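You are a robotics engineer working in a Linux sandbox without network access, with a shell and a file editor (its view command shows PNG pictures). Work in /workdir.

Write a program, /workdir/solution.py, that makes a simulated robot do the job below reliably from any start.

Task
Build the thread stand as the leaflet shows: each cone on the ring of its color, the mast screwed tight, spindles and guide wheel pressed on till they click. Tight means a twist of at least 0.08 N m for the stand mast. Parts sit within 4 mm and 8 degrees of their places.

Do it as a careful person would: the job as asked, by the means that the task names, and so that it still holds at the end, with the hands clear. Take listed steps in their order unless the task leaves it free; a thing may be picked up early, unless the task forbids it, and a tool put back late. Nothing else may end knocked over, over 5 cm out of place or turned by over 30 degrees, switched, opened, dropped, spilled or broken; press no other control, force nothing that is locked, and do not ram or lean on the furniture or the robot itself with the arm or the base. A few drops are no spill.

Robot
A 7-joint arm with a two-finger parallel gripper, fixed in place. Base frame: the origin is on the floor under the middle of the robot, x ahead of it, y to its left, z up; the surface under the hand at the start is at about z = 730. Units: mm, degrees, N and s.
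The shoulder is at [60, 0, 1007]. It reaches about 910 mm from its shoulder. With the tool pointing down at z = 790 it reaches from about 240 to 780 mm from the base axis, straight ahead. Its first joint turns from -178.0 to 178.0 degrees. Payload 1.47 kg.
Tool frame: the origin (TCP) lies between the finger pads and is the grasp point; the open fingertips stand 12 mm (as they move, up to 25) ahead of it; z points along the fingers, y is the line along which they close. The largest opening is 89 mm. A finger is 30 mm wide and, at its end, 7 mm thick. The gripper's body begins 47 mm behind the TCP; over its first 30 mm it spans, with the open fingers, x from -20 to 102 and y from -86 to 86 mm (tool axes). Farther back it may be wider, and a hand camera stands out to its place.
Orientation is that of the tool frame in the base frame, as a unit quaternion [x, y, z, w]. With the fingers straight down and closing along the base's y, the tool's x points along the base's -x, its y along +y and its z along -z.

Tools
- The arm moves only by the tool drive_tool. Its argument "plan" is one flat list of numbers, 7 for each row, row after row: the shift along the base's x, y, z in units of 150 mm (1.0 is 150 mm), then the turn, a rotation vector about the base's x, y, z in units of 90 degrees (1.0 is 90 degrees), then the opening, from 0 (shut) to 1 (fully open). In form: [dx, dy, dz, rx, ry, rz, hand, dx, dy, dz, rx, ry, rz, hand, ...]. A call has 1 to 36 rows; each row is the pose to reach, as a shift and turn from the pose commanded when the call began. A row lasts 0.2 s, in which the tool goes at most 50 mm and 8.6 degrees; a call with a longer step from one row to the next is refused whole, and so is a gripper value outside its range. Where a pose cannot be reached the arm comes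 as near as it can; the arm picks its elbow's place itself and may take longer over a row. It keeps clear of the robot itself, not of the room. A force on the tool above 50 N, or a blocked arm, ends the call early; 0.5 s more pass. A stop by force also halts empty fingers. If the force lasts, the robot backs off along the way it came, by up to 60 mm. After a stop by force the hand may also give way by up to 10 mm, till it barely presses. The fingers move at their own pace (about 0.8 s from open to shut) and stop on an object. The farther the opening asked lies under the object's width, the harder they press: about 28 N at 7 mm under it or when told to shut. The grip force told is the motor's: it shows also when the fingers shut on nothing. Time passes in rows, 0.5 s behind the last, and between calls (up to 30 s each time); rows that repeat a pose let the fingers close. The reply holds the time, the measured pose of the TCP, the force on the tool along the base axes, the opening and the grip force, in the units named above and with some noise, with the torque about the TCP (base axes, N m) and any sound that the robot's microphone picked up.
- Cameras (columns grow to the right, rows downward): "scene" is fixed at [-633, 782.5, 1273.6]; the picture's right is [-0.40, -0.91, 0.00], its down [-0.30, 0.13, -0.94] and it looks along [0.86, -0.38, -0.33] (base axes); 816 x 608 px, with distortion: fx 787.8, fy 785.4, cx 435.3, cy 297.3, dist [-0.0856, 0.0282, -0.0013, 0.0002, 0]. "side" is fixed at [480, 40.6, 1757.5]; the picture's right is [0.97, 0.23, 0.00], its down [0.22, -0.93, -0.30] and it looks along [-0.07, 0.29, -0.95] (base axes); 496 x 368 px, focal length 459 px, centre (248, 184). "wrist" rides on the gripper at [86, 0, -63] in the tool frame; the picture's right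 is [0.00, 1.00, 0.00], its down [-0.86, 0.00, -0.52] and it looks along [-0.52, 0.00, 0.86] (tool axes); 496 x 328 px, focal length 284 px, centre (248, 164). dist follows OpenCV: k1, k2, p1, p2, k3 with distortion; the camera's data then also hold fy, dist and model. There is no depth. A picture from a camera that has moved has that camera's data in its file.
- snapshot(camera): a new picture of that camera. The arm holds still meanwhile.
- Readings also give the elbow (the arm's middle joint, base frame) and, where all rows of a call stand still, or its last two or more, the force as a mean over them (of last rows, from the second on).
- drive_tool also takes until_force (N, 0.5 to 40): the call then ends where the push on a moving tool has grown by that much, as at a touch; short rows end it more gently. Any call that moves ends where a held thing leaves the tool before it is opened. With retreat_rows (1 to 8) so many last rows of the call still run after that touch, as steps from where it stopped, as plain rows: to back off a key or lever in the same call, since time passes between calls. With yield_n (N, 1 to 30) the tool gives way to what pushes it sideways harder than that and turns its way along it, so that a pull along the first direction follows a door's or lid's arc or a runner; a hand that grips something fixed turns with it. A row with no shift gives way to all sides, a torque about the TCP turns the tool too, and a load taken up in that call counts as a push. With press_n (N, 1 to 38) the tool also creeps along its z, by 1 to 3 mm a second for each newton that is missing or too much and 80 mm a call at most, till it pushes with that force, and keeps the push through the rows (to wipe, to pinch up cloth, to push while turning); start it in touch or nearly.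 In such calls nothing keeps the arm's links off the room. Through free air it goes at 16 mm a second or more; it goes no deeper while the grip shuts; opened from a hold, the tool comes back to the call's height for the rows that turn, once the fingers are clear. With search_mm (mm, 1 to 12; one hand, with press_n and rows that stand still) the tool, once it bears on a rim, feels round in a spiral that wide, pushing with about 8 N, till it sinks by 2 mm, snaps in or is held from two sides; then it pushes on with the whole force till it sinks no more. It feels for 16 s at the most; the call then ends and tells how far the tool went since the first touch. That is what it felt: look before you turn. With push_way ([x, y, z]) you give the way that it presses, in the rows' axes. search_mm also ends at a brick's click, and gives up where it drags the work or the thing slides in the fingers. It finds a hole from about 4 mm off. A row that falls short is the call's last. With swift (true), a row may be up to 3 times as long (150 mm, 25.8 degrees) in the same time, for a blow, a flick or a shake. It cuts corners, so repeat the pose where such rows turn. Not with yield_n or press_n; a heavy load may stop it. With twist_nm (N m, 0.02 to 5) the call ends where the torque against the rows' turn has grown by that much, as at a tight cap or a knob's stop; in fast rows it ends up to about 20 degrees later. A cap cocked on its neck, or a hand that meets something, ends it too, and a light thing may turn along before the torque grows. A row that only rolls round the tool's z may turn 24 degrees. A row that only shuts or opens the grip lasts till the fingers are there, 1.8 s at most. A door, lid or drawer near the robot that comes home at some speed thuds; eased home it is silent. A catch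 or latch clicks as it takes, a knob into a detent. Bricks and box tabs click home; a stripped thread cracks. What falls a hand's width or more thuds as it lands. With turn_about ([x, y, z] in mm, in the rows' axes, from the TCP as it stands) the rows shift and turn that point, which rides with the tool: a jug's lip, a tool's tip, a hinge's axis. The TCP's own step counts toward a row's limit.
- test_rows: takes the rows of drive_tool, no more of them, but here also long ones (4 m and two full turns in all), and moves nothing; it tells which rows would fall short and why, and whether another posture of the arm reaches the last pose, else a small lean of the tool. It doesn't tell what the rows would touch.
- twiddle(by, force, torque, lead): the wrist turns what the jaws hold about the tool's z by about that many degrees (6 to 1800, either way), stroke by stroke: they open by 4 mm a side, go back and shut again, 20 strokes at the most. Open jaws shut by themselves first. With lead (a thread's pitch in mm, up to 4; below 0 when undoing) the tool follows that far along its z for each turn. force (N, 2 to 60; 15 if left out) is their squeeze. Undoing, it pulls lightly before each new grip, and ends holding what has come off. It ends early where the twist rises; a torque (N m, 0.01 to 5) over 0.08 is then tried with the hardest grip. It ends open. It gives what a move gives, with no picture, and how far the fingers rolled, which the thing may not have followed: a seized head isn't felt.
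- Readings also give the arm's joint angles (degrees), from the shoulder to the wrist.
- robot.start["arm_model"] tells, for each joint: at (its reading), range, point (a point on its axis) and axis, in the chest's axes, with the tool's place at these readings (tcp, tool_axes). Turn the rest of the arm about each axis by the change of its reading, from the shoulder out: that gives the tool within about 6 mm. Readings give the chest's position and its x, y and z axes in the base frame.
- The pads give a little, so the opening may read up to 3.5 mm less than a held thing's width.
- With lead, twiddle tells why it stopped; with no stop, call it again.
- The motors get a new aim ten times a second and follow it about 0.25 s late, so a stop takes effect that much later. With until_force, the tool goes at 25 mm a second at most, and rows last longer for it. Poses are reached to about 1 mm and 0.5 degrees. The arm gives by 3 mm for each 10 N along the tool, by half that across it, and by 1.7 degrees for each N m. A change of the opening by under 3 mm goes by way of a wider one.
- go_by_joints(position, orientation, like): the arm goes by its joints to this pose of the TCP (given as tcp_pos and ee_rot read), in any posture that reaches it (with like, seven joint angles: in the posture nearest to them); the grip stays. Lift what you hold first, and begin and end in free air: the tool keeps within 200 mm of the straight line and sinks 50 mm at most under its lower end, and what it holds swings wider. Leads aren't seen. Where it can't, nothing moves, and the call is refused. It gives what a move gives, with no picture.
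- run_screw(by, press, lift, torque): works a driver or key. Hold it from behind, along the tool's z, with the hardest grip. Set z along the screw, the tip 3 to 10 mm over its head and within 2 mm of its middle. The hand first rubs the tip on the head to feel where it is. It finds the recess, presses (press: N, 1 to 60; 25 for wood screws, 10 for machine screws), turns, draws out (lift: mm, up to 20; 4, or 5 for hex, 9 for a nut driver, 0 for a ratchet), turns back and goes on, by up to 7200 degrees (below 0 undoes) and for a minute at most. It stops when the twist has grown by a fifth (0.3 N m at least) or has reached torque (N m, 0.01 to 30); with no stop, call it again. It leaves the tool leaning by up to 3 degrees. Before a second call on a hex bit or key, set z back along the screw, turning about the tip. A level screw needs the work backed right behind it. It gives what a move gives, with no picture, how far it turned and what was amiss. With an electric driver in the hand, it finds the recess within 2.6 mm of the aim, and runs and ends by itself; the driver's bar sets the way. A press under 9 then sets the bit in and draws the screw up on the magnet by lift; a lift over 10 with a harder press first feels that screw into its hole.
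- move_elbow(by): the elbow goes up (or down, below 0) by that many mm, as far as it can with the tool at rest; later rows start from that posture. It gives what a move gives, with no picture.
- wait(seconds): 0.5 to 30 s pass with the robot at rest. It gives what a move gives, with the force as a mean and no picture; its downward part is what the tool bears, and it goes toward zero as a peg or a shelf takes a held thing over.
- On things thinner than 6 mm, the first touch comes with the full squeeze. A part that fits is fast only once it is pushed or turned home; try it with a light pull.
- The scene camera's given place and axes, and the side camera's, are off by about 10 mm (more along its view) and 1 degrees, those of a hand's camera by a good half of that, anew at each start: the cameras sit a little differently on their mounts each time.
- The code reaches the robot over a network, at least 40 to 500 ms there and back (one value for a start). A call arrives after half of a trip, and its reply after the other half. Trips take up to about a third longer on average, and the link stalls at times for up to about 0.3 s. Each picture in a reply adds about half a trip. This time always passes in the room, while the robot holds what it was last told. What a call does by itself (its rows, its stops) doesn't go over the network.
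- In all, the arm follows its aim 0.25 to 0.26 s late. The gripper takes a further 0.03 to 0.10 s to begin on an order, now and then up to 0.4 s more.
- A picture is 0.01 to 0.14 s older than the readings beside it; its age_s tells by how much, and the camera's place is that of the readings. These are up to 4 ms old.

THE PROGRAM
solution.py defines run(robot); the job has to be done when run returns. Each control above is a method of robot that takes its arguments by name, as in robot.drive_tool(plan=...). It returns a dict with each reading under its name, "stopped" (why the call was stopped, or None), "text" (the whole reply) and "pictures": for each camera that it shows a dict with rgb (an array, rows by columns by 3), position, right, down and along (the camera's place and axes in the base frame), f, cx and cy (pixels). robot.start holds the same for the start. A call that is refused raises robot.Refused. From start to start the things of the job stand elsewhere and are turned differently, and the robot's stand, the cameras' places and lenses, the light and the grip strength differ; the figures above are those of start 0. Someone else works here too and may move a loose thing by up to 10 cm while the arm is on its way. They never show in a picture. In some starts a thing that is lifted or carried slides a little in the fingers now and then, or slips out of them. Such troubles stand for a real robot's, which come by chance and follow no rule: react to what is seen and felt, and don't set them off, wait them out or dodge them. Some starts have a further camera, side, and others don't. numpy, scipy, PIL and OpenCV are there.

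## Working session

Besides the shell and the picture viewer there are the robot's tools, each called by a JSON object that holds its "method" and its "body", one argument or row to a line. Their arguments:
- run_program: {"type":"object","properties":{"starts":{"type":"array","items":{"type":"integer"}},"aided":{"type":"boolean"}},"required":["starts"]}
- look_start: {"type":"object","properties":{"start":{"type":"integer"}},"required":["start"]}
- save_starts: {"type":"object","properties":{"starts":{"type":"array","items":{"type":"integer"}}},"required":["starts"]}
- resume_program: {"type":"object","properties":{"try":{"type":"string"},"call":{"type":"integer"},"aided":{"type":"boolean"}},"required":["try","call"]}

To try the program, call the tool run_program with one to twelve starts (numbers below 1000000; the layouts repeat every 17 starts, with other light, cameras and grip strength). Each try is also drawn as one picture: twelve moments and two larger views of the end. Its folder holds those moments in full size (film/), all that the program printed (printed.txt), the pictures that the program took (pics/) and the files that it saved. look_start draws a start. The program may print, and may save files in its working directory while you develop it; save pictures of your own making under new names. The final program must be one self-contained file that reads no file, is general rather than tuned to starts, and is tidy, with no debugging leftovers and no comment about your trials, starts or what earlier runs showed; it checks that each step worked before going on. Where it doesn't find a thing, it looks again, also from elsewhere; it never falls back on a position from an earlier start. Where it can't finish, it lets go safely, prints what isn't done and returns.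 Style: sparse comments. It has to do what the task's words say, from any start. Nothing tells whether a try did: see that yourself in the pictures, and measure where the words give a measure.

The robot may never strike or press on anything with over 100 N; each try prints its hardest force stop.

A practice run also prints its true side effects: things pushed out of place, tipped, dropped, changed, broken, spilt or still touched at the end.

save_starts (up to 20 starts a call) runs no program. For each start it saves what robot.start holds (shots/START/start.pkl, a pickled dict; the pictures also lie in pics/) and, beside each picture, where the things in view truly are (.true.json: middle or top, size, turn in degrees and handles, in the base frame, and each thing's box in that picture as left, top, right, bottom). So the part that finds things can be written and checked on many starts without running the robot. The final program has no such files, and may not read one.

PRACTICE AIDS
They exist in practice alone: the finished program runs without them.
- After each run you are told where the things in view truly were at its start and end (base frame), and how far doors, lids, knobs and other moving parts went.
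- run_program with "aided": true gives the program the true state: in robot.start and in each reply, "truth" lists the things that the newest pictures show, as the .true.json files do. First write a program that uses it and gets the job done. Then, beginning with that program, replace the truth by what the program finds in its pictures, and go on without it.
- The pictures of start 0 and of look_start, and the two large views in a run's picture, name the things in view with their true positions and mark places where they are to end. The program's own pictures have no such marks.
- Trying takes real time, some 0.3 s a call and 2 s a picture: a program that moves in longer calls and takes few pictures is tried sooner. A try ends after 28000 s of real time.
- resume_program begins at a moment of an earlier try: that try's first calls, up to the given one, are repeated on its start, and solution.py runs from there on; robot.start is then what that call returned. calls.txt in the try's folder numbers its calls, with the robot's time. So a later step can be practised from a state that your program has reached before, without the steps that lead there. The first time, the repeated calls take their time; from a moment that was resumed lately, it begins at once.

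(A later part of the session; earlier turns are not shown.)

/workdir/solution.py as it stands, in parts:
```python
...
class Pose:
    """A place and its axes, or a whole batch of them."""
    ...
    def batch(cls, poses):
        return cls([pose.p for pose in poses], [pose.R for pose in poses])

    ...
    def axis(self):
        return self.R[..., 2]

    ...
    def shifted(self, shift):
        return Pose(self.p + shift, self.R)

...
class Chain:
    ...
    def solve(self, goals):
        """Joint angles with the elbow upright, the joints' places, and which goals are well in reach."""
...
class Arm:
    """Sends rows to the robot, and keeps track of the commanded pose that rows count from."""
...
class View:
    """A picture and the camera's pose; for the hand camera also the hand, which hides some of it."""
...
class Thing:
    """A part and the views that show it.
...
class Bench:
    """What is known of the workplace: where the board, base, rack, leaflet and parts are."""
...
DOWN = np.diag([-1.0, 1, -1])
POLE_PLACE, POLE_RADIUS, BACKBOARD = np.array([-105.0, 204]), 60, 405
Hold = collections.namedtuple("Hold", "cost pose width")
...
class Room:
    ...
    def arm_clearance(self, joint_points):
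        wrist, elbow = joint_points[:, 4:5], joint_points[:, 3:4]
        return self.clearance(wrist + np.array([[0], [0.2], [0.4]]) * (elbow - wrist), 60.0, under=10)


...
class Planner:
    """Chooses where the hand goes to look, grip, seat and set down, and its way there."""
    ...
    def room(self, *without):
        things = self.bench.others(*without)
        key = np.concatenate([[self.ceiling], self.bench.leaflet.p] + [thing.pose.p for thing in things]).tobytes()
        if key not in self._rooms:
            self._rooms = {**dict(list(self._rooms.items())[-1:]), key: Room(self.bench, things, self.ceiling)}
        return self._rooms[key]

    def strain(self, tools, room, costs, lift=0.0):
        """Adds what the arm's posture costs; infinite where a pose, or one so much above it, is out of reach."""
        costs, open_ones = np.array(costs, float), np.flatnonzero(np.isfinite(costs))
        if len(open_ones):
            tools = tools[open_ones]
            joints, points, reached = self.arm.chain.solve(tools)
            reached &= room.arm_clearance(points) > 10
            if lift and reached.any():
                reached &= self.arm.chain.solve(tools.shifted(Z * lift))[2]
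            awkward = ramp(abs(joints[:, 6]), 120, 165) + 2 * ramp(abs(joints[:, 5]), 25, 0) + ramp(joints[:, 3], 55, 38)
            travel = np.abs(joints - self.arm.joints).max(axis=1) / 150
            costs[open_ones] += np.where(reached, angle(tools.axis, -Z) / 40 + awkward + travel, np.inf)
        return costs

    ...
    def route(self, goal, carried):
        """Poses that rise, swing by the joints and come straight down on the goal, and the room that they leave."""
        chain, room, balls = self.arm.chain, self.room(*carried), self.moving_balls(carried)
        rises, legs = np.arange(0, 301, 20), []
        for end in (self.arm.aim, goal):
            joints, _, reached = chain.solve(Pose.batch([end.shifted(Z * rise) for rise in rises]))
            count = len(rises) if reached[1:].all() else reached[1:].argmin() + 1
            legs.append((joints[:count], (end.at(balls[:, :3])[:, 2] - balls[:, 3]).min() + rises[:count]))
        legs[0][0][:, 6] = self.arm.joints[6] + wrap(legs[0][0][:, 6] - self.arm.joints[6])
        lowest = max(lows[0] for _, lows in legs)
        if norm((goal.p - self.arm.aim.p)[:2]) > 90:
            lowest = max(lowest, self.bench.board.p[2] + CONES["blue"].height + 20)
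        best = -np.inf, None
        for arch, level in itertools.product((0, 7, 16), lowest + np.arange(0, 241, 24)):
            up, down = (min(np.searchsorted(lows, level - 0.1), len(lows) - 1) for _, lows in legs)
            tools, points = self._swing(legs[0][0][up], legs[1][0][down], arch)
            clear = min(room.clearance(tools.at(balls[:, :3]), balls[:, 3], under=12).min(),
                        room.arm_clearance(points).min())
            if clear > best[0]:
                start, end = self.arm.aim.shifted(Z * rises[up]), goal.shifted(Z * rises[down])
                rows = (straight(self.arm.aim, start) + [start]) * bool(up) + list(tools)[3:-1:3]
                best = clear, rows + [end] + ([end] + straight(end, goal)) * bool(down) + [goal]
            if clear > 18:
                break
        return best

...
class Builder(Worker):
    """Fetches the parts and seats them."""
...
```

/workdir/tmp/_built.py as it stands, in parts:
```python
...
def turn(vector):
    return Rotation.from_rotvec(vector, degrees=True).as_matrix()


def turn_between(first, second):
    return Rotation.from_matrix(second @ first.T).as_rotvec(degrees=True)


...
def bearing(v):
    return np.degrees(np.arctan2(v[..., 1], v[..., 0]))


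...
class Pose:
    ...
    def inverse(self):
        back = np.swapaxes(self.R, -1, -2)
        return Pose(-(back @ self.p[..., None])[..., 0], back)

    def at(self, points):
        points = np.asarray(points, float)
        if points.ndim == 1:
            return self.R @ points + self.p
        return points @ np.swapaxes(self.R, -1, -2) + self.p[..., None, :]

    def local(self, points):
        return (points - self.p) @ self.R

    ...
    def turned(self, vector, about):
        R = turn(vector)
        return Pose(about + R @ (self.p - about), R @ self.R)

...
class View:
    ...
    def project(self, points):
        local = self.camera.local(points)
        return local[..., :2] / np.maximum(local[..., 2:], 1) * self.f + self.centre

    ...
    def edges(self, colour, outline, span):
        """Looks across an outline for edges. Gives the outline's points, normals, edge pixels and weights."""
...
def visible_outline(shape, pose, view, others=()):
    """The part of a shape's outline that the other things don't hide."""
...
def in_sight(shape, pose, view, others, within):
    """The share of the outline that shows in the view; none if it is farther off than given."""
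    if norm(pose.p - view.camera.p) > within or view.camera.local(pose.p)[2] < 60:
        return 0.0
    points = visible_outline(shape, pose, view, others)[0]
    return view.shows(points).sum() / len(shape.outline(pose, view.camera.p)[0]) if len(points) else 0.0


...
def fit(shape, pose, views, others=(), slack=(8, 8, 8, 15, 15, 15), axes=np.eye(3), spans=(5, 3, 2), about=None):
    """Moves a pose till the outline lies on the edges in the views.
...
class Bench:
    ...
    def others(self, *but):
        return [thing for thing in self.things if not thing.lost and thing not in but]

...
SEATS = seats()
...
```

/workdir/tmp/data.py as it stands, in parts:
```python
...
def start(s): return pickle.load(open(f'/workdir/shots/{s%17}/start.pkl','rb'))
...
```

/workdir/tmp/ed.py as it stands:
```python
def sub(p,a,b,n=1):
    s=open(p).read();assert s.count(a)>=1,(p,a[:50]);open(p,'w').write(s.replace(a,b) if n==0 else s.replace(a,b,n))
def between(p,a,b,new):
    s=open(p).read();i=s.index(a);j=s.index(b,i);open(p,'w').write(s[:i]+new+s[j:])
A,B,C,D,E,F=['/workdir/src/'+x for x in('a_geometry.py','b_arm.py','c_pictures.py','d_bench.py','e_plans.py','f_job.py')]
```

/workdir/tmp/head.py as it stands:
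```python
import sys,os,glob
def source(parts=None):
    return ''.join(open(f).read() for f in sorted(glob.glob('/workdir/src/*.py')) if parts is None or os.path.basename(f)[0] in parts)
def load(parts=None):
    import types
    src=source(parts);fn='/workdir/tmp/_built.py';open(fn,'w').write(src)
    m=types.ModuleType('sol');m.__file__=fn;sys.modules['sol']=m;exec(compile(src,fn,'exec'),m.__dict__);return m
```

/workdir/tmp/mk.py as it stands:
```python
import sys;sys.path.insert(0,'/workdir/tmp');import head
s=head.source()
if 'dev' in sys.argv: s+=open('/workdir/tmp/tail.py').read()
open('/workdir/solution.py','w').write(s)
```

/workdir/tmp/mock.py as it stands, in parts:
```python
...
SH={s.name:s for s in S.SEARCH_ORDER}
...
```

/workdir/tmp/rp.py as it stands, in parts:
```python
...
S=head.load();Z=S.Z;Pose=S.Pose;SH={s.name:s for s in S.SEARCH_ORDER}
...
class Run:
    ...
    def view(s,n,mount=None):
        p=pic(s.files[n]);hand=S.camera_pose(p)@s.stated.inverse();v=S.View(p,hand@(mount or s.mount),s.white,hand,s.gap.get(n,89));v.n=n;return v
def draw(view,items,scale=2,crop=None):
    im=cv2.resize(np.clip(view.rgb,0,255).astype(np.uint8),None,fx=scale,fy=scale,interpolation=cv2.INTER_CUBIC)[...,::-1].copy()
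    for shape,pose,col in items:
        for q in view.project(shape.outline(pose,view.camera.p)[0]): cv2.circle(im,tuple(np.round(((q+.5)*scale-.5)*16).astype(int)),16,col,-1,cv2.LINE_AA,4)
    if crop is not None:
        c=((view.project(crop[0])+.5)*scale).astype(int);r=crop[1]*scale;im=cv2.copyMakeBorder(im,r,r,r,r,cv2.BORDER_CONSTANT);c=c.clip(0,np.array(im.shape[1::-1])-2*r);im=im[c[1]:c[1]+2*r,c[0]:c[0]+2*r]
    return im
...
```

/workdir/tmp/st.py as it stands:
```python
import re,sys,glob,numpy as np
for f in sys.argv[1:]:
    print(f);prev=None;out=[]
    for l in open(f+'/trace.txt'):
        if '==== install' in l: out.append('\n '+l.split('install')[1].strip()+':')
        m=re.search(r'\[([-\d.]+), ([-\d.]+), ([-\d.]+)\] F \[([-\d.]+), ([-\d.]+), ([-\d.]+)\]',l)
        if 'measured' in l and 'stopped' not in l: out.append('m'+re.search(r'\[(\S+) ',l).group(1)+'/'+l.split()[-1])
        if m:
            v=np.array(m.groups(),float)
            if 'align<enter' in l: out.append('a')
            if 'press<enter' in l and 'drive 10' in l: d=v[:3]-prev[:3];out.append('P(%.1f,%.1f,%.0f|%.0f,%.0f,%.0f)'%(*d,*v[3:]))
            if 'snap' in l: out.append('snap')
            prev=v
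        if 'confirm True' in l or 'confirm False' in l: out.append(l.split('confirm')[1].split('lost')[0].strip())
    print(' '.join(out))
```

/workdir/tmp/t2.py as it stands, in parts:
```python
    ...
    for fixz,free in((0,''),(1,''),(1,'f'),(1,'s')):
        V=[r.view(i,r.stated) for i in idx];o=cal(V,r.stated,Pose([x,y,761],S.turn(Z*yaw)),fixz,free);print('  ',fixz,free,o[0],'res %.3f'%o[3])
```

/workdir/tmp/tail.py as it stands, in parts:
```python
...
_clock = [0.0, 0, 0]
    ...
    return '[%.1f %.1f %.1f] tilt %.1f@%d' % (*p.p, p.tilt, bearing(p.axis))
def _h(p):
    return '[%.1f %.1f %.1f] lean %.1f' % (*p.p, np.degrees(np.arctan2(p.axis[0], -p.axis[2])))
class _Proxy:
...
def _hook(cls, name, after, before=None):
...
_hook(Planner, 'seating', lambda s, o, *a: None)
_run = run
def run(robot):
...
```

View /tmp/o.jpg

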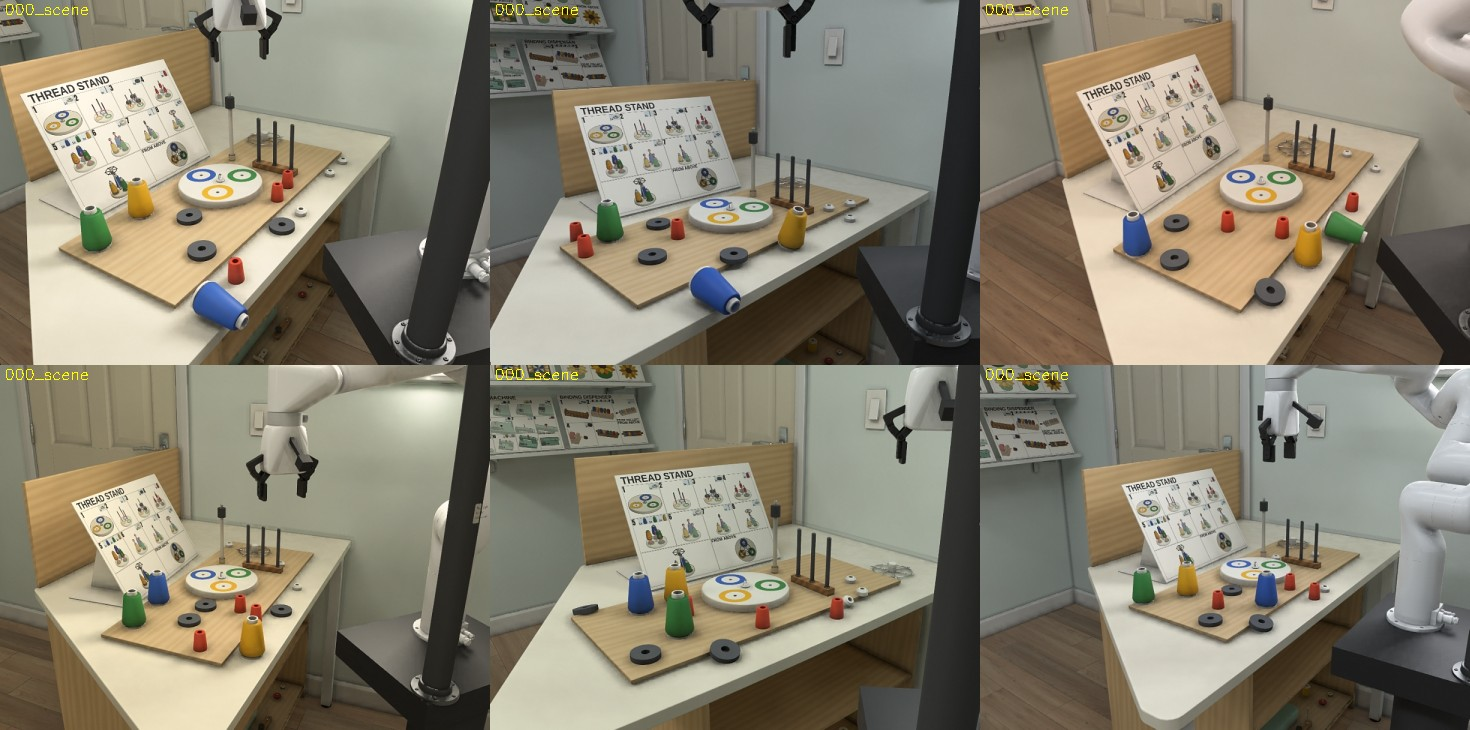

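```bash
cd /workdir/tmp; python3 - <<'E'
from ed import *
sub(E,"np.array([-105.0, 204]), 60, 405","np.array([-105.0, 204]), 40, 405")
sub(E,'''                reached &= self.arm.chain.solve(tools.shifted(Z * lift))[2]
''','''                _, points, reached_above = self.arm.chain.solve(tools.shifted(Z * lift))
                reached &= reached_above & (room.arm_clearance(points) > 10)
''')
sub(E,'''            joints, _, reached = chain.solve(Pose.batch([end.shifted(Z * rise) for rise in rises]))
''','''            joints, points, reached = chain.solve(Pose.batch([end.shifted(Z * rise) for rise in rises]))
            reached &= room.arm_clearance(points) > 5
''')
T='/workdir/tmp/tail.py'
sub(T,"_run = run",'''_ev = {'list': []}
def _pp(p): return None if p is None else (p.p, p.R)
def _event(kind):
    def before(s, thing=None, *a, **k):
        b = s.bench
        _ev.update(stated=_pp(s.stated_mount), mount=_pp(s.mount), white=s.white)
        _ev['list'].append(dict(kind=kind, call=_clock[1], pic=_clock[2], base=_pp(b.base), board=_pp(b.board), rack=_pp(b.rack), leaflet=_pp(b.leaflet), done=s.done,
            joints=s.arm.joints, aim=_pp(s.arm.aim), index=b.things.index(thing) if thing in b.things else None,
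            things=[dict(name=t.shape.name, pose=_pp(t.pose), held=_pp(t.held), home=_pp(t.home), lost=t.lost, perched=t.perched, fastened=t.fastened, width=t.width, views=[v.n for v in t.views]) for t in b.things]))
        _pk.dump(_ev, open('events.pkl', 'wb'))
    return before
for _c, _n in ((Worker, 'inspect'), (Worker, 'measure'), (Worker, 'catch_up'), (Builder, 'confirm'), (Builder, 'choose'), (Builder, 'pick'), (Builder, 'set_down'), (Builder, 'withdraw')):
    _hook(_c, _n, lambda *a, **k: None, _event(_n))
_old_init = View.__init__
def _init(s, *a, **k):
    _old_init(s, *a, **k); s.n = _clock[2]
View.__init__ = _init
_run = run''')
sub(T,"def _h(p):\n    return '[%.1f %.1f %.1f] lean %.1f' % (*p.p, np.degrees(np.arctan2(p.axis[0], -p.axis[2])))","def _h(p):\n    return '[%.1f %.1f %.1f] lean %.1f' % (*p.p, np.degrees(np.arctan2(p.axis[0], -p.axis[2])))")
open('rp.py','a').write('''
def bench(r,e):
    P=lambda x:None if x is None else Pose(*x)
    b=S.Bench(P(e['base']));b.board,b.rack,b.leaflet=P(e['board']),P(e['rack']),P(e['leaflet'])
    for t in e['things']:
        th=S.Thing(SH[t['name']],P(t['pose']));th.held,th.home,th.lost,th.perched,th.fastened,th.width,th.vn=P(t['held']),P(t['home']),t['lost'],t['perched'],t['fastened'],t['width'],t['views'];b.things.append(th)
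    return b
def builder(r,e):
    import types
    b=S.Builder.__new__(S.Builder);st=pickle.load(open('/workdir/shots/0/start.pkl','rb'))
    b.arm=S.Arm(types.SimpleNamespace(start={**st,'stopped':None,'text':''}));b.arm.joints=e['joints'];b.arm.aim=b.arm.tool=Pose(*e['aim']);b.barred=[];b.carried=[];b.base_moved=b.watching=False;b.done=e['done'];b.mount=r.mount
    b.bench=bench(r,e);b.planner=S.Planner(b.arm,b.bench);b.planner.ceiling=-99;return b
''')
E
cd ..; python3 tmp/mk.py dev; python3 -m pyflakes solution.py 2>&1 | head; export OMP_NUM_THREADS=1 OPENBLAS_NUM_THREADS=1; (nohup python3 tmp/mock.py 13 6 10 15 2 3 5 14 > /tmp/mock_all.txt 2>&1 &)
```

```text
python3.13: No module named pyflakes
```

{"method": "run_program", "body": {
  "starts": [5,3,13,1]
}}

```text
start 5: the program ran to its end; ended at 334 s after 182 calls; force stops 0; side effects: none; picture: runs/012_start5/film.png
truly, at the start (base frame, mm): felt pad middle [670.0, 359.0, 742.0], turned 94.0 degrees; cone holder middle [484.0, 202.0, 761.0], turned -34.0 degrees; gold thread cone middle [574.0, 259.0, 783.0], turned -1.0 degrees; cone retainer middle [318.0, -150.0, 737.0], turned -159.0 degrees; felt pad middle [353.0, 374.0, 746.0], turned 168.0 degrees; cone holder middle [393.0, 301.0, 761.0], turned -157.0 degrees; green thread cone middle [539.0, 335.0, 783.0], turned 82.0 degrees; cone retainer middle [663.0, -196.0, 744.0], turned -134.0 degrees; felt pad middle [343.0, 217.0, 743.0], turned 35.0 degrees; cone holder middle [317.0, -42.0, 743.0], turned -93.0 degrees; blue thread cone middle [286.0, 127.0, 753.0], turned 106.0 degrees; cone retainer middle [533.0, -160.0, 748.0], turned 135.0 degrees; cone spindle middle [508.0, -100.0, 810.0], turned -90.0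 degrees; cone spindle middle [460.0, -100.0, 810.0], turned -90.0 degrees; cone spindle middle [412.0, -100.0, 810.0], turned -90.0 degrees; stand mast middle [595.0, -100.0, 836.0], turned -90.0 degrees
truly, at the end (base frame, mm): felt pad middle [670.0, 359.0, 742.0], turned 94.0 degrees; cone holder middle [484.0, 202.0, 761.0], turned -34.0 degrees; gold thread cone middle [574.0, 259.0, 783.0], turned -1.0 degrees; cone retainer middle [318.0, -150.0, 737.0], turned -159.0 degrees; felt pad middle [353.0, 374.0, 746.0], turned 168.0 degrees; cone holder middle [393.0, 301.0, 761.0], turned -157.0 degrees; green thread cone middle [539.0, 335.0, 783.0], turned 82.0 degrees; cone retainer middle [663.0, -196.0, 744.0], turned -134.0 degrees; felt pad middle [343.0, 217.0, 743.0], turned 35.0 degrees; cone holder middle [317.0, -42.0, 743.0], turned -93.0 degrees; blue thread cone middle [286.0, 127.0, 753.0], turned 106.0 degrees; cone retainer middle [533.0, -160.0, 748.0], turned 135.0 degrees; cone spindle middle [508.0, -100.0, 810.0], turned -90.0 degrees; cone spindle middle [460.0, -100.0, 810.0], turned -90.0 degrees; cone spindle middle [583.0, 50.0, 815.0], turned -38.0 degrees; stand mast middle [595.0, -100.0, 836.0], turned -90.0 degrees
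Trying again: something nearby has moved.
Trying again: something nearby has moved.
Trying again: something nearby has moved.
Trying again: something nearby has moved.
Trying again: something nearby has moved.
Trying again: something nearby has moved.
Trying again: something nearby has moved.
Trying again: something nearby has moved.
Trying again: something nearby has moved.
Trying again: something nearby has moved.
Trying again: something nearby has moved.
Trying again: something nearby has moved.
Not finished: a step kept failing. Still to be fitted: spindle, spindle, felt pad, felt pad, felt pad, cone holder, cone holder, cone holder, blue cone, green cone, gold cone, retainer, retainer, retainer, mast, guide wheel.

start 3: the program ran to its end; ended at 641 s after 402 calls; force stops 0; side effects: none; picture: runs/012_start3/film.png
truly, at the start (base frame, mm): felt pad middle [306.0, 319.0, 742.0], turned 4.0 degrees; cone holder middle [219.0, 608.0, 761.0], turned 9.0 degrees; gold thread cone middle [165.0, 556.0, 783.0], turned 133.0 degrees; cone retainer middle [620.0, 299.0, 748.0], turned 137.0 degrees; felt pad middle [296.0, 552.0, 746.0], turned -45.0 degrees; cone holder middle [176.0, 480.0, 761.0], turned -119.0 degrees; green thread cone middle [269.0, 666.0, 783.0], turned 129.0 degrees; cone retainer middle [378.0, 266.0, 748.0], turned -67.0 degrees; felt pad middle [356.0, 493.0, 746.0], turned -45.0 degrees; cone holder middle [273.0, 479.0, 761.0], turned 92.0 degrees; blue thread cone middle [441.0, 743.0, 753.0], turned -61.0 degrees; cone retainer middle [680.0, 367.0, 748.0], turned 133.0 degrees; cone spindle middle [571.0, 288.0, 810.0], turned -45.0 degrees; cone spindle middle [537.0, 254.0, 810.0], turned -45.0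 degrees; cone spindle middle [504.0, 221.0, 810.0], turned -45.0 degrees; stand mast middle [633.0, 350.0, 836.0], turned -45.0 degrees
truly, at the end (base frame, mm): felt pad middle [422.0, 422.0, 766.0], turned 36.0 degrees; cone holder middle [421.0, 422.0, 791.0], turned 0.0 degrees; gold thread cone middle [165.0, 556.0, 783.0], turned 133.0 degrees; cone retainer middle [620.0, 299.0, 748.0], turned 137.0 degrees; felt pad middle [492.0, 350.0, 766.0], turned -74.0 degrees; cone holder middle [493.0, 351.0, 791.0], turned -162.0 degrees; green thread cone middle [269.0, 666.0, 783.0], turned 129.0 degrees; cone retainer middle [378.0, 267.0, 748.0], turned -67.0 degrees; felt pad middle [519.0, 447.0, 766.0], turned -47.0 degrees; cone holder middle [519.0, 448.0, 791.0], turned 48.0 degrees; blue thread cone middle [441.0, 743.0, 753.0], turned -61.0 degrees; cone retainer middle [680.0, 367.0, 748.0], turned 133.0 degrees; cone spindle middle [518.0, 448.0, 815.0], turned -23.0 degrees; cone spindle middle [492.0, 351.0, 815.0], turned -30.0 degrees; cone spindle middle [421.0, 422.0, 815.0], turned -38.0 degrees; stand mast middle [633.0, 350.0, 836.0], turned -45.0 degrees
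Trying again: something nearby has moved.
Not finished: the hand can't get at the blue cone. Still to be fitted: blue cone, green cone, gold cone, retainer, retainer, retainer, mast, guide wheel.

start 13: the program ran to its end; ended at 561 s after 334 calls; force stops 0; side effects: none; picture: runs/012_start13/film.png
truly, at the start (base frame, mm): felt pad middle [252.0, 274.0, 735.0], turned -106.0 degrees; cone holder middle [118.0, 397.0, 750.0], turned 4.0 degrees; gold thread cone middle [365.0, 557.0, 783.0], turned -119.0 degrees; cone retainer middle [296.0, 218.0, 737.0], turned -11.0 degrees; felt pad middle [195.0, 446.0, 746.0], turned 118.0 degrees; cone holder middle [353.0, 255.0, 761.0], turned -57.0 degrees; green thread cone middle [265.0, 640.0, 783.0], turned -45.0 degrees; cone retainer middle [460.0, 82.0, 737.0], turned -126.0 degrees; felt pad middle [320.0, 457.0, 746.0], turned -45.0 degrees; cone holder middle [409.0, 213.0, 761.0], turned 24.0 degrees; blue thread cone middle [29.0, 435.0, 753.0], turned -43.0 degrees; cone retainer middle [523.0, 18.0, 737.0], turned 170.0 degrees; cone spindle middle [536.0, 253.0, 810.0], turned -45.0 degrees; cone spindle middle [502.0, 219.0, 810.0], turned -45.0 degrees; cone spindle middle [468.0, 185.0, 810.0], turned -45.0 degrees; stand mast middle [598.0, 315.0, 836.0], turned -45.0 degrees
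truly, at the end (base frame, mm): felt pad middle [385.0, 386.0, 766.0], turned -92.0 degrees; cone holder middle [483.0, 412.0, 791.0], turned -84.0 degrees; gold thread cone middle [365.0, 557.0, 783.0], turned -119.0 degrees; cone retainer middle [296.0, 218.0, 737.0], turned -11.0 degrees; felt pad middle [457.0, 315.0, 766.0], turned 44.0 degrees; cone holder middle [458.0, 316.0, 791.0], turned -40.0 degrees; green thread cone middle [265.0, 640.0, 783.0], turned -45.0 degrees; cone retainer middle [460.0, 82.0, 737.0], turned -126.0 degrees; felt pad middle [484.0, 412.0, 766.0], turned -57.0 degrees; cone holder middle [386.0, 386.0, 791.0], turned 121.0 degrees; blue thread cone middle [29.0, 435.0, 753.0], turned -43.0 degrees; cone retainer middle [523.0, 18.0, 737.0], turned 170.0 degrees; cone spindle middle [386.0, 386.0, 815.0], turned -55.0 degrees; cone spindle middle [457.0, 315.0, 815.0], turned -62.0 degrees; cone spindle middle [483.0, 412.0, 815.0], turned -53.0 degrees; stand mast middle [598.0, 315.0, 836.0], turned -45.0 degrees
Trying again: there is no clear way for the hand.
Trying again: there is no clear way for the hand.
Trying again: there is no clear way for the hand.
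Trying again: there is no clear way for the hand.
Trying again: there is no clear way for the hand.
Trying again: there is no clear way for the hand.
Trying again: there is no clear way for the hand.
Trying again: there is no clear way for the hand.
Trying again: there is no clear way for the hand.
Trying again: there is no clear way for the hand.
Trying again: there is no clear way for the hand.
Trying again: there is no clear way for the hand.
Not finished: a step kept failing. Still to be fitted: blue cone, green cone, gold cone, retainer, retainer, retainer, mast, guide wheel.

start 1: the program ran to its end; ended at 791 s after 458 calls; force stops 0; side effects: none; picture: runs/012_start1/film.png
truly, at the start (base frame, mm): felt pad middle [434.0, 266.0, 746.0], turned -3.0 degrees; cone holder middle [318.0, -11.0, 750.0], turned -85.0 degrees; gold thread cone middle [584.0, 172.0, 783.0], turned -52.0 degrees; cone retainer middle [463.0, -299.0, 748.0], turned -155.0 degrees; felt pad middle [338.0, 207.0, 742.0], turned -69.0 degrees; cone holder middle [470.0, 192.0, 761.0], turned 135.0 degrees; green thread cone middle [642.0, 270.0, 783.0], turned 146.0 degrees; cone retainer middle [318.0, -71.0, 737.0], turned 180.0 degrees; felt pad middle [500.0, 97.0, 746.0], turned -90.0 degrees; cone holder middle [389.0, -9.0, 761.0], turned -155.0 degrees; blue thread cone middle [384.0, 114.0, 783.0], turned 57.0 degrees; cone retainer middle [547.0, -197.0, 748.0], turned -180.0 degrees; cone spindle middle [508.0, -200.0, 810.0], turned -90.0 degrees; cone spindle middle [460.0, -200.0, 810.0], turned -90.0 degrees; cone spindle middle [412.0, -200.0, 810.0], turned -90.0 degrees; stand mast middle [595.0, -200.0, 836.0], turned -90.0 degrees
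truly, at the end (base frame, mm): felt pad middle [496.0, -100.0, 766.0], turned -49.0 degrees; cone holder middle [496.0, 1.0, 791.0], turned -110.0 degrees; gold thread cone middle [495.0, 2.0, 813.0], turned -50.0 degrees; cone retainer middle [496.0, -100.0, 863.0], turned -114.0 degrees; felt pad middle [495.0, 0.0, 766.0], turned -157.0 degrees; cone holder middle [583.0, -50.0, 791.0], turned 126.0 degrees; green thread cone middle [497.0, -98.0, 813.0], turned 72.0 degrees; cone retainer middle [583.0, -49.0, 863.0], turned 148.0 degrees; felt pad middle [583.0, -50.0, 766.0], turned -105.0 degrees; cone holder middle [496.0, -100.0, 791.0], turned -171.0 degrees; blue thread cone middle [583.0, -48.0, 813.0], turned 20.0 degrees; cone retainer middle [496.0, 0.0, 863.0], turned -130.0 degrees; cone spindle middle [496.0, 0.0, 815.0], turned -82.0 degrees; cone spindle middle [496.0, -100.0, 815.0], turned -74.0 degrees; cone spindle middle [583.0, -50.0, 815.0], turned -80.0 degrees; stand mast middle [525.0, -50.0, 861.0], turned -76.0 degrees
```

```bash
cd /workdir; cat /tmp/mock_all.txt | uniq -c | cut -c1-150; cat > tmp/tr.sh <<'E'
#!/bin/bash
# tr.sh run [from-regex to-regex] : trace without the moves
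grep -v '^ *[0-9.]* #[0-9]*    *\(drive\|pic\)' /workdir/runs/$1/trace.txt | grep -v '!! install\| held  ' | sed 's/np.float64//g; s/  */ /g' | cut -c1-${W:-170}
E
chmod +x tmp/tr.sh; tmp/tr.sh 012_start5 | head -42
```

```text
      1 --- layout 13
      1 === layout 13 seated 17 in order True sim 630s calls 282 pics 73 real 208s
      1 --- layout 6
      1    [mock 268s] set down green cone 0 fall -0.1
      1 === layout 6 seated 17 in order True sim 618s calls 263 pics 70 real 182s
      1 --- layout 10
      1 === layout 10 seated 17 in order True sim 585s calls 250 pics 68 real 158s
      1 --- layout 15
      1 === layout 15 seated 17 in order True sim 643s calls 279 pics 70 real 150s
      1 --- layout 2
      1 === layout 2 seated 17 in order True sim 643s calls 279 pics 74 real 162s
      1 --- layout 3
      1    [mock 295s] set down blue cone 98 fall -0.1
      1    [mock 445s] set down mast 0 fall -0.2
      1    [mock 630s] RAM
      1 === layout 3 seated 17 in order True sim 655s calls 277 pics 72 real 186s
      1 --- layout 5
      1    [mock 443s] set down retainer 90 fall -0.2
      1 === layout 5 seated 17 in order True sim 655s calls 271 pics 72 real 199s
      1 --- layout 14
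 24.6 #13 calibrated [-1.7 5.4 4.5] [-0.19 0.01 -0.02] base [525.2 49.7 761.0] tilt 0.0@0 yaw 0.2
 54.3 #40 identify ['blue cone', 'gold cone', 'green cone', 'cone holder', 'felt pad', 'mast', 'spindle', 'guide wheel', 'retainer'] {} True [('retainer', '[658.5 -196.0 
 95.9 #46 calibrated [-0.9 5.7 4.6] [-0.3 0.07 0.78] base [525.4 49.6 761.0] tilt 0.0@0 yaw -0.6
 95.9 #46 base [525.4 49.6 761.0] tilt 0.0@0 yaw -0.6 board [505.2 49.2 741.0] tilt 0.0@-166 yaw -89.8 leaflet [716.2 0.6 735.0] tilt 60.0@178
 95.9 #46 thing blue cone [328.0 124.4 759.4] tilt 98.0@177 mid [286. 126.1 753.5] score 0.61
 95.9 #46 thing gold cone [574.2 258.8 741.0] tilt 0.0@-23 mid [574.2 258.8 783.5] score 0.78
 95.9 #46 thing green cone [538.8 334.4 741.0] tilt 0.0@-13 mid [538.8 334.4 783.5] score 0.76
 95.9 #46 thing cone holder [484.0 201.6 741.0] tilt 0.0@31 mid [484. 201.6 761. ] score 0.87
 95.9 #46 thing cone holder [393.0 300.2 741.0] tilt 0.0@67 mid [393. 300.2 761. ] score 0.84
 95.9 #46 thing cone holder [337.2 -42.1 744.7] tilt 95.0@-178 mid [317.3 -42.5 743. ] score 0.70
 95.9 #46 thing felt pad [355.0 373.2 741.0] tilt 23.8@-179 mid [353. 373.2 745.5] score 0.75
 95.9 #46 thing felt pad [344.2 216.4 737.7] tilt 16.7@179 mid [342.8 216.4 742.5] score 0.73
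 95.9 #46 thing felt pad [668.3 358.6 737.1] tilt 15.7@0 mid [669.7 358.6 741.9] score 0.68
 95.9 #46 thing mast [595.5 -100.7 741.0] tilt 0.0@159 mid [ 595.5 -100.7 836.2] score 0.57
 95.9 #46 thing spindle [508.6 -100.6 744.0] tilt 0.0@-12 mid [ 508.6 -100.6 810.5] score 0.67
 95.9 #46 thing spindle [460.7 -100.4 744.0] tilt 0.0@-100 mid [ 460.7 -100.4 810.5] score 0.66
 95.9 #46 thing spindle [412.6 -100.6 744.0] tilt 0.0@-22 mid [ 412.6 -100.6 810.5] score 0.65
 95.9 #46 thing guide wheel [558.4 -316.8 739.6] tilt 12.8@-86 mid [ 558.6 -319.5 751.3] score 0.43
 95.9 #46 thing retainer [533.3 -160.1 741.0] tilt 0.0@-122 mid [ 533.3 -160.1 748. ] score 0.71
 95.9 #46 thing retainer [318.1 -151.0 744.0] tilt 180.0@-118 mid [ 318.1 -151. 737. ] score 0.65
 95.9 #46 thing retainer [658.5 -196.0 738.6] tilt 39.4@-2 mid [ 662.9 -196.2 744. ] score 0.63
 95.9 #46 ==== install 0 spindle
 100.2 #49 inspected spindle [412.3 -100.5 744.0] tilt 0.0@156 mid [ 412.3 -100.5 810.5]
 110.6 #54 picked spindle cost 0.8 width 9.4 gap 9.6 tool tilt 0 [-0.4 0.0 123.7] lean 0.1
 115.2 #57 measured [-0.3 -0.8 123.7] lean -0.0
 122.1 #61 measured [-0.3 -0.8 123.7] lean -0.0
 131.8 #67 confirm True lift -1.0 lost False
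 131.8 #67 installed True
 131.8 #67 ==== install 1 spindle
 136.0 #70 inspected spindle [508.2 -100.3 744.0] tilt 0.0@172 mid [ 508.2 -100.3 810.5]
 140.2 #71 ==== install 1 spindle
 148.6 #77 RELOCATED base [525.3 49.6 761.0] tilt 0.0@-93 yaw -0.7
 152.2 #80 inspected spindle [460.4 -100.3 744.0] tilt 0.0@23 mid [ 460.4 -100.3 810.5]
 155.9 #81 ==== install 1 spindle
 166.3 #87 RELOCATED base [525.5 49.6 761.0] tilt 0.0@-101 yaw -0.7
 170.0 #90 inspected spindle [460.5 -100.5 744.0] tilt 0.0@49 mid [ 460.5 -100.5 810.5]
 173.6 #91 ==== install 1 spindle
 183.9 #97 RELOCATED base [525.5 49.6 761.0] tilt 0.0@-103 yaw -0.7
 187.4 #100 inspected spindle [460.4 -100.3 744.0] tilt 0.0@40 mid [ 460.4 -100.3 810.5]
 191.2 #101 ==== install 1 spindle
 201.7 #107 RELOCATED base [525.5 49.7 761.0] tilt 0.0@-115 yaw -0.7
 205.4 #110 inspected spindle [460.2 -100.4 744.0] tilt 0.0@35 mid [ 460.2 -100.4 810.5]
```

```bash
cd /workdir && tmp/tr.sh 012_start3 | grep -v 'installed\|confirm True\|measured\|picked\|====' | awk 'NR<4 || /cone \[|LOST|identify|!!|RELOC|base/' | head -24; tmp/tr.sh 012_start13 | awk '/blue|base \[/ || /!!/' | head -8; python3 tmp/st.py runs/012_start{1,3,13} | cut -c1-130 | grep -v ': m[^ ]* \(a \)*P([^)]*) \(snap \)*True'
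```

```text
 23.2 #13 calibrated [-9.1 -0.3 9.8] [-0.37 0.02 -4.64] base [477.8 407.4 761.0] tilt 0.0@0 yaw 50.1
 49.2 #40 identify ['blue cone', 'gold cone', 'green cone', 'cone holder', 'felt pad', 'mast', 'spindle', 'guide wheel', 'retainer'] {} False [('spindle', '[581.7 298.4 7
 105.2 #67 identify ['blue cone', 'gold cone', 'green cone', 'cone holder', 'felt pad', 'mast', 'spindle', 'guide wheel', 'retainer'] {'fallen': True} False [('green cone
 149.2 #74 calibrated [0. 0. 9.6] [-0.34 0.12 0.31] base [477.6 407.2 761.0] tilt 0.0@0 yaw 45.1
 149.2 #74 base [477.6 407.2 761.0] tilt 0.0@0 yaw 45.1 board [468.2 389.9 741.0] tilt 0.0@-52 yaw -39.9 leaflet [590.8 526.1 735.0] tilt 60.0@-127
 149.2 #74 thing blue cone [417.2 715.2 759.4] tilt 98.0@51 mid [443.6 747.9 753.5] score 0.51
 149.2 #74 thing gold cone [171.1 548.7 741.0] tilt 0.0@160 mid [171.1 548.7 783.5] score 0.41
 149.2 #74 thing green cone [265.2 667.1 741.0] tilt 0.0@-158 mid [265.2 667.1 783.5] score 0.43
 210.1 #129 identify ['spindle'] {'fallen': True} True [('spindle', '[537.5 255.3 744.0] tilt 0.0@-109', np.float32(0.66))]
 245.2 #133 LOST cone holder [268.0 461.8 741.0] tilt 0.0@128
 245.2 #133 LOST cone holder [171.4 453.9 741.0] tilt 0.0@-169
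 245.2 #133 LOST felt pad [349.2 482.4 741.0] tilt 0.0@118
 245.2 #133 LOST felt pad [284.8 536.3 741.0] tilt 0.0@147
 245.2 #133 LOST gold cone [171.1 548.7 741.0] tilt 0.0@160
 254.1 #139 identify ['cone holder'] {} True [('cone holder', '[218.9 608.9 741.0] tilt 0.0@-139', 0.79)]
 264.8 #145 identify ['cone holder'] {} True [('cone holder', '[218.9 608.9 741.0] tilt 0.0@-139', 0.79)]
 274.2 #151 identify ['felt pad'] {} True [('felt pad', '[296.5 553.0 741.0] tilt 0.0@57', 0.67)]
 285.6 #157 identify ['felt pad'] {} True [('felt pad', '[296.5 553.0 741.0] tilt 0.0@57', 0.67)]
 295.8 #163 identify ['gold cone'] {} True [('gold cone', '[165.1 557.3 741.0] tilt 0.0@-44', 0.76)]
 631.1 #401 !! choose Unfinished the hand can't get at the blue cone
 23.1 #13 calibrated [-3.9 2.8 5.4] [ 0.87 0.17 -0.7 ] base [443.4 370.8 761.0] tilt 0.0@0 yaw 45.6
 50.2 #40 identify ['blue cone', 'gold cone', 'green cone', 'cone holder', 'felt pad', 'mast', 'spindle', 'guide wheel', 'retainer'] {} True [('retainer', '[525.9 17.8 73
 92.2 #47 calibrated [-3.1 2.7 5.4] [0.75 0.16 0.13] base [443.2 370.9 761.0] tilt 0.0@0 yaw 44.7
 92.2 #47 base [443.2 370.9 761.0] tilt 0.0@0 yaw 44.7 board [430.5 355.6 741.0] tilt 0.0@-82 yaw -44.7 leaflet [515.9 519.9 735.0] tilt 60.0@-136
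 92.2 #47 thing blue cone [64.3 459.7 759.4] tilt 98.0@-138 mid [ 33. 431.6 753.5] score 0.63
 476.5 #317 ==== install 9 blue cone
 485.4 #320 inspected blue cone [62.5 462.3 759.4] tilt 98.0@-138 mid [ 30.7 434.7 753.5]
 494.0 #322 !! pick Setback there is no clear way for the hand
runs/012_start1

 1 spindle: m0.4/-0.2 a P(0.5,0.1,-5|-2,-0,8) m-0.2/0.2 P(0.5,-0.8,-16|-3,-0,8) snap True lift -0.5 
 14 retainer: m14.1/-29.9 a a a a P(0.0,-0.2,-7|-2,1,6) m14.8/-30.6 a P(0.2,-0.7,-6|-3,-1,6) m14.0/-30.0 a P(0.5,-0.8,-6|-2,-0,4) 
runs/012_start3

 1 spindle: 
 1 spindle: m-0.4/0.3 a a a a a P(1.5,1.1,-5|-0,-1,8) m-0.5/0.4 P(0.6,-0.5,-16|-1,-3,5) snap True lift -0.5 
 2 spindle: m-4.0/5.1 m-4.0/5.1 a a a P(0.2,1.4,-12|-1,-2,8) m-2.2/4.1 a P(1.0,1.1,-5|-1,-2,8) m-3.3/4.6 a a a a a a P(1.4,-0.4,-1
 6 cone holder: m0.1/-0.7 a a a a a P(0.1,-0.3,-12|1,-2,1) m-0.8/0.4 a a P(-0.3,-1.2,-14|0,-2,0) True lift -2.0 
 7 cone holder: m-1.7/-0.5 a a P(0.4,-0.4,-9|-1,-2,4) m-3.2/-0.1 P(0.7,0.2,-7|-1,-1,4) m-2.5/2.9 a a a a P(0.1,-0.9,-13|1,1,-1) m-
 8 cone holder: m-0.9/-0.6 a a a a a P(0.0,-0.2,-7|-2,-3,5) m-1.0/-0.6 P(0.1,-0.4,-11|0,-0,0) m-1.0/-0.6 a a P(0.7,0.3,-7|0,-1,5) 
 9 blue cone:
runs/012_start13

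 0 spindle: m-1.4/-2.0 a P(1.1,1.6,-4|-2,-1,9) m-2.7/-1.3 a P(1.1,0.5,-4|0,-1,7) m-3.5/-0.9 a a P(0.5,1.1,-4|-1,-0,8) m-4.5/-0.3 a
 1 spindle: m-0.3/-2.1 a a a P(0.9,1.0,-3|-1,-0,7) m-1.7/-1.3 a a a P(-1.2,-0.2,-17|-5,-3,8) snap True lift -1.0 
 2 spindle: m-3.7/-4.1 a a a a P(1.3,1.4,-8|1,1,7) m-5.1/-1.0 a a a a a P(-1.3,-0.8,-19|-4,-2,6) snap True lift -0.5 
 8 cone holder: m-2.6/-0.0 a P(0.1,0.6,-7|-1,-0,4) m-3.0/0.3 a a a a a P(-0.4,1.1,-7|-1,0,4) m-3.6/2.5 a a P(-1.0,0.2,-10|0,1,-1) 
 9 blue cone: 
 9 blue cone: 
 9 blue cone: 
 9 blue cone: 
 9 blue cone: 
 9 blue cone: 
 9 blue cone: 
 9 blue cone: 
 9 blue cone: 
 9 blue cone: 
 9 blue cone: 
 9 blue cone:
```

```bash
cd /workdir/tmp && cat > t7.py <<'E'
from rp import *
from scipy.optimize import least_squares
np.set_printoptions(precision=2)
def cal(views,others,mount,base):
    def model(x): return mount@Pose(x[:3],S.turn(x[3:6])),base.turned(Z*x[8],base.p).shifted([*x[6:8],0])
    def misses(x,c):
        cam,pose=model(x)
        for v in views: v.camera=v.hand@cam
        r=np.concatenate([((v.project(pose.at(l))-e)*n).sum(1)*w for v,l,n,e,w in found]);return np.r_[np.sign(r)*c*np.sqrt(np.log1p((r/c)**2)),x[:3]/10,x[3:6]]
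    x=np.zeros(9)
    for span in(6,3,2):
        cam,pose=model(x)
        for v in views: v.camera=v.hand@cam
        found=[(v,*v.edges('vivid',S.visible_outline(S.BASE,pose,v,o),span)) for v,o in zip(views,others)];found=[(v,pose.local(p),*r) for v,p,*r in found]
        x=least_squares(misses,x,x_scale='jac',args=(span/4,)).x
    return *model(x),np.median(abs(misses(x,.5)))
for name in sys.argv[1:]:
    r=Run(name);E=r.ev['list'];base=Pose(*E[0]['base']);V=[];O=[];K=[]
    for n in range(1,E[0]['pic']+1):
        v=r.view(n)
        if S.in_sight(S.BASE,base,v,[],480)>.5: V.append(v);O.append([]);K.append('survey')
    for e in E:
        if e['kind'] in('measure','inspect','confirm') and e['done']<12:
            v=r.view(e['pic']+1);b=bench(r,e)
            if e['kind']=='confirm': b.things[e['index']].pose=base@S.SEATS[e['done']].home
            if S.in_sight(S.BASE,base,v,b.others(),400)>.3: V.append(v);O.append(b.others());K.append(e['kind']+str(e['done']))
    def show(base): return [S.fit(S.BASE,base,[v],o,slack=(3,3,.01,.01,.01,3)) for v,o in zip(V,O)]
    A=show(base);m,b2,res=cal(V,O,r.mount,base);Bq=show(b2)
    print(name,'run',(r.stated.inverse()@r.mount).p,S.turn_between(r.stated.R,r.mount.R),base.p,round(S.bearing(base.R[:,0]),2),'\n all',(r.stated.inverse()@m).p,S.turn_between(r.stated.R,m.R),b2.p,round(S.bearing(b2.R[:,0]),2),'res %.3f'%res)
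    f=lambda p,b:'(%4.1f %4.1f %4.1f)'%(*(p.p-b.p)[:2],S.bearing((b.inverse()@p).R[:,0]))
    print(' | '.join('%s%s%s'%(k[0]+k[7:],f(a,base),f(b,b2)) for k,a,b in list(zip(K,A,Bq))[::2]))
E
python3 t7.py 012_start13 012_start5
```

```text
012_start13 run [-3.11  2.69  5.36] [0.75 0.16 0.13] [443.17 370.88 761.  ] 44.75 
 all [-2.35  2.87  5.42] [ 0.98  0.17 -0.07] [443.36 370.88 761.  ] 45.03 res 0.139
s( 0.6 -0.2 -0.0)( 0.4 -0.6 -0.1) | s( 0.1 -0.0  0.0)( 0.0 -0.2 -0.0) | s(-0.3 -1.2 -0.0)( 0.1 -0.0 -0.0) | s( 0.4  0.6 -0.0)( 0.0 -0.2 -0.0) | s( 1.2 -0.4  0.1)(-0.0 -0.0 -0.0) | s(-0.1  0.0 -0.0)( 0.1  0.1 -0.0) | m0(-0.4  0.3 -0.0)(-0.3 -0.1 -0.1) | m0( 0.0  0.6 -0.0)( 0.1  0.2 -0.1) | m0(-0.1  0.6 -0.0)(-0.0  0.2 -0.1) | m1( 0.5  0.0 -0.1)( 0.1 -0.2 -0.1) | c1( 0.6  0.1 -0.0)( 0.2 -0.1 -0.0) | m2(-0.3 -0.1  0.0)(-0.3 -0.0 -0.0) | i3(-0.4 -0.9 -0.1)( 0.1 -0.1 -0.0) | c3( 0.1  0.3  0.0)( 0.2 -0.1 -0.0) | c4( 0.5 -0.1  0.1)(-0.1 -0.2  0.0) | c5( 0.3 -0.0  0.0)( 0.2  0.1 -0.0) | c6( 0.3  0.2  0.0)( 0.2  0.1  0.0) | c7( 0.4  0.1  0.1)(-0.2  0.1  0.0) | m8( 0.5 -0.2  0.0)( 0.3 -0.0 -0.0) | m8( 0.2 -0.1  0.1)( 0.1  0.1  0.0) | m8( 0.3 -0.1  0.0)( 0.2  0.0  0.0) | c8( 0.2  0.0  0.0)( 0.1  0.1  0.0)
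012_start5 run [-0.89  5.73  4.57] [-0.3   0.07  0.78] [525.37  49.56 761.  ] -0.65 
 all [-1.25  5.64  4.6 ] [-0.19  0.07  0.16] [525.4   49.62 761.  ] -0.03 res 0.111
s( 0.3  0.3  0.0)(-0.1  0.2  0.0) | s(-0.0  0.0  0.0)(-0.1  0.2  0.0) | s(-1.3 -1.4 -0.0)(-0.6  0.1  0.0) | s(-1.1  1.7 -0.0)(-0.1 -0.0 -0.0) | s( 3.3  1.7  0.1)(-0.0 -0.2  0.0) | s( 0.0 -0.1  0.0)(-0.1 -0.1  0.0) | m0( 0.1  0.5  0.0)( 0.1 -0.1  0.0) | i1( 1.5 -0.1  0.1)(-0.1  0.1  0.1) | i1( 1.8 -0.9 -0.0)( 0.2 -0.2 -0.0) | i1( 1.5 -0.8 -0.0)(-0.1 -0.0 -0.0) | i1( 1.7 -0.7 -0.0)( 0.1  0.1 -0.0) | i1( 1.7 -0.9  0.0)( 0.1 -0.1  0.0) | i1( 1.8 -0.6 -0.0)( 0.1  0.1 -0.0)
```

```bash
cd /workdir/tmp && awk '/install 0 /,/install 3 /' ../runs/012_start13/trace.txt | grep 'inspected\|picked\|measured\|press\|pic ' | sed 's/follow<//; s/<deliver<install//; s/J3.*J7 [-0-9]*//; s/  */ /g' | cut -c1-120; cat > t8.py <<'E'
from rp import *
r=Run(sys.argv[1]);ims=[];done=set(map(int,sys.argv[2].split(',')));E=r.ev['list']
for k,e in enumerate(E):
    if e['kind']=='measure' and e['done'] in done and len(ims)<int(sys.argv[3]):
        v=r.view(e['pic']+1);t=e['things'][e['index']];a=Pose(*t['held']);b=Pose(*E[k+1]['things'][e['index']]['held']);sh=SH[t['name']];c=(v.hand.at(a.at(sh.middle*.4)),int(sys.argv[4]));sc=round(130/c[1])
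        ims.append(np.vstack([draw(v,[],sc,c),draw(v,[(sh,v.hand@a,(0,255,0)),(sh,v.hand@b,(0,0,255))],sc,c)]))
cv2.imwrite('/tmp/o.png',np.hstack(ims))
E
python3 t8.py 012_start13 0 6 32
```

```text
 96.1 #50 pic 16 picture<inspect<fetch<install
 96.1 #50 inspected spindle [469.1 185.1 744.0] tilt 0.0@-172 mid [469.1 185.1 810.5]
 105.9 #55 picked spindle cost 0.8 width 9.4 gap 9.7 tool tilt 0 [-0.6 0.0 123.1] lean 0.1
 110.0 #58 pic 17 picture<measure
 110.0 #58 measured [-1.4 -0.5 122.9] lean -2.0
 115.8 #61 drive 10 {'press_n': 8} press<enter [487.2, 418.8, 883.9] F [-1.7, -0.9, 8.8] gap 9.7 
 117.4 #63 pic 18 picture<measure<enter<deliver
 117.4 #63 measured [-2.7 -0.5 122.9] lean -1.3
 123.0 #66 drive 10 {'press_n': 8} press<enter [487.3, 417.9, 884.0] F [0.0, -0.9, 7.4] gap 9.7 
 124.6 #68 pic 19 picture<measure<enter<deliver
 124.6 #68 measured [-3.5 -0.4 123.0] lean -0.9
 130.9 #72 drive 10 {'press_n': 8} press<enter [486.1, 416.9, 884.0] F [-0.8, -0.2, 8.1] gap 9.7 
 132.6 #74 pic 20 picture<measure<enter<deliver
 132.6 #74 measured [-4.5 -0.6 122.9] lean -0.3
 138.9 #78 drive 10 {'press_n': 8} press<enter [487.8, 419.5, 884.1] F [-0.4, -0.4, 8.3] gap 9.7 
 140.6 #80 pic 21 picture<measure<enter<deliver
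 140.6 #80 measured [-5.3 -0.5 123.0] lean 0.2
 145.2 #82 drive 10 {'press_n': 8} press<enter [487.9, 417.1, 883.9] F [-1.4, -0.8, 9.5] gap 9.7 
 146.9 #84 pic 22 picture<measure<enter<deliver
 146.9 #84 measured [-6.6 -0.5 122.8] lean 1.0
 160.0 #96 drive 10 {'press_n': 8} press<enter [484.2, 414.9, 871.2] F [-3.4, -4.3, 7.7] gap 9.7 ['heard: snap']
 161.7 #97 drive 5 {'press_n': 14} press<enter [484.4, 415.1, 871.2] F [-5.6, -6.5, 14.1] gap 9.7 
 164.9 #100 pic 23 picture<confirm<install<persist
 168.3 #103 pic 24 picture<inspect<fetch<install
 168.3 #103 inspected spindle [503.1 219.0 744.0] tilt 0.0@-178 mid [503.1 219. 810.5]
 179.8 #110 picked spindle cost 0.7 width 9.4 gap 10.2 tool tilt 0 [0.5 -0.0 123.9] lean -0.1
 182.7 #113 pic 25 picture<measure
 182.7 #113 measured [-0.3 -0.6 123.8] lean -2.1
 190.1 #118 drive 10 {'press_n': 8} press<enter [462.1, 320.0, 884.8] F [-0.7, -0.2, 6.9] gap 10.2 
 191.7 #120 pic 26 picture<measure<enter<deliver
 191.7 #120 measured [-1.7 -0.6 123.8] lean -1.3
 199.0 #125 drive 10 {'press_n': 8} press<enter [459.6, 318.4, 872.0] F [-4.8, -3.0, 8.0] gap 10.2 ['heard: snap']
 200.6 #126 drive 5 {'press_n': 14} press<enter [459.8, 318.4, 872.0] F [-7.7, -4.8, 13.8] gap 10.2 
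 203.7 #129 pic 27 picture<confirm<install<persist
 206.9 #132 pic 28 picture<inspect<fetch<install
 206.9 #132 inspected spindle [537.1 253.0 744.0] tilt 0.0@175 mid [537.1 253. 810.5]
 219.4 #140 picked spindle cost 0.8 width 9.4 gap 10.2 tool tilt 0 [-1.3 -0.0 123.9] lean 0.2
 223.3 #143 pic 29 picture<measure
 223.3 #143 measured [-3.7 -0.5 128.0] lean -4.1
 231.5 #149 drive 10 {'press_n': 8} press<enter [395.2, 398.8, 884.6] F [0.7, 1.1, 6.7] gap 10.2 
 233.2 #150 drive 5 {'press_n': 14} press<enter [396.1, 400.2, 883.8] F [-0.2, 0.2, 13.3] gap 10.2 
 234.8 #151 drive 5 {'press_n': 22} press<enter [396.9, 402.7, 883.1] F [2.0, 1.9, 19.4] gap 10.2 
 236.7 #153 pic 30 picture<measure<enter<deliver
 236.7 #153 measured [-5.1 -0.2 123.6] lean -1.0
 245.5 #160 drive 10 {'press_n': 8} press<enter [390.2, 392.0, 870.6] F [-4.2, -1.9, 6.5] gap 10.2 ['heard: snap']
 247.1 #161 drive 5 {'press_n': 14} press<enter [390.3, 392.1, 870.5] F [-6.2, -5.1, 14.1] gap 10.2 
 250.3 #164 pic 31 picture<confirm<install<persist
```

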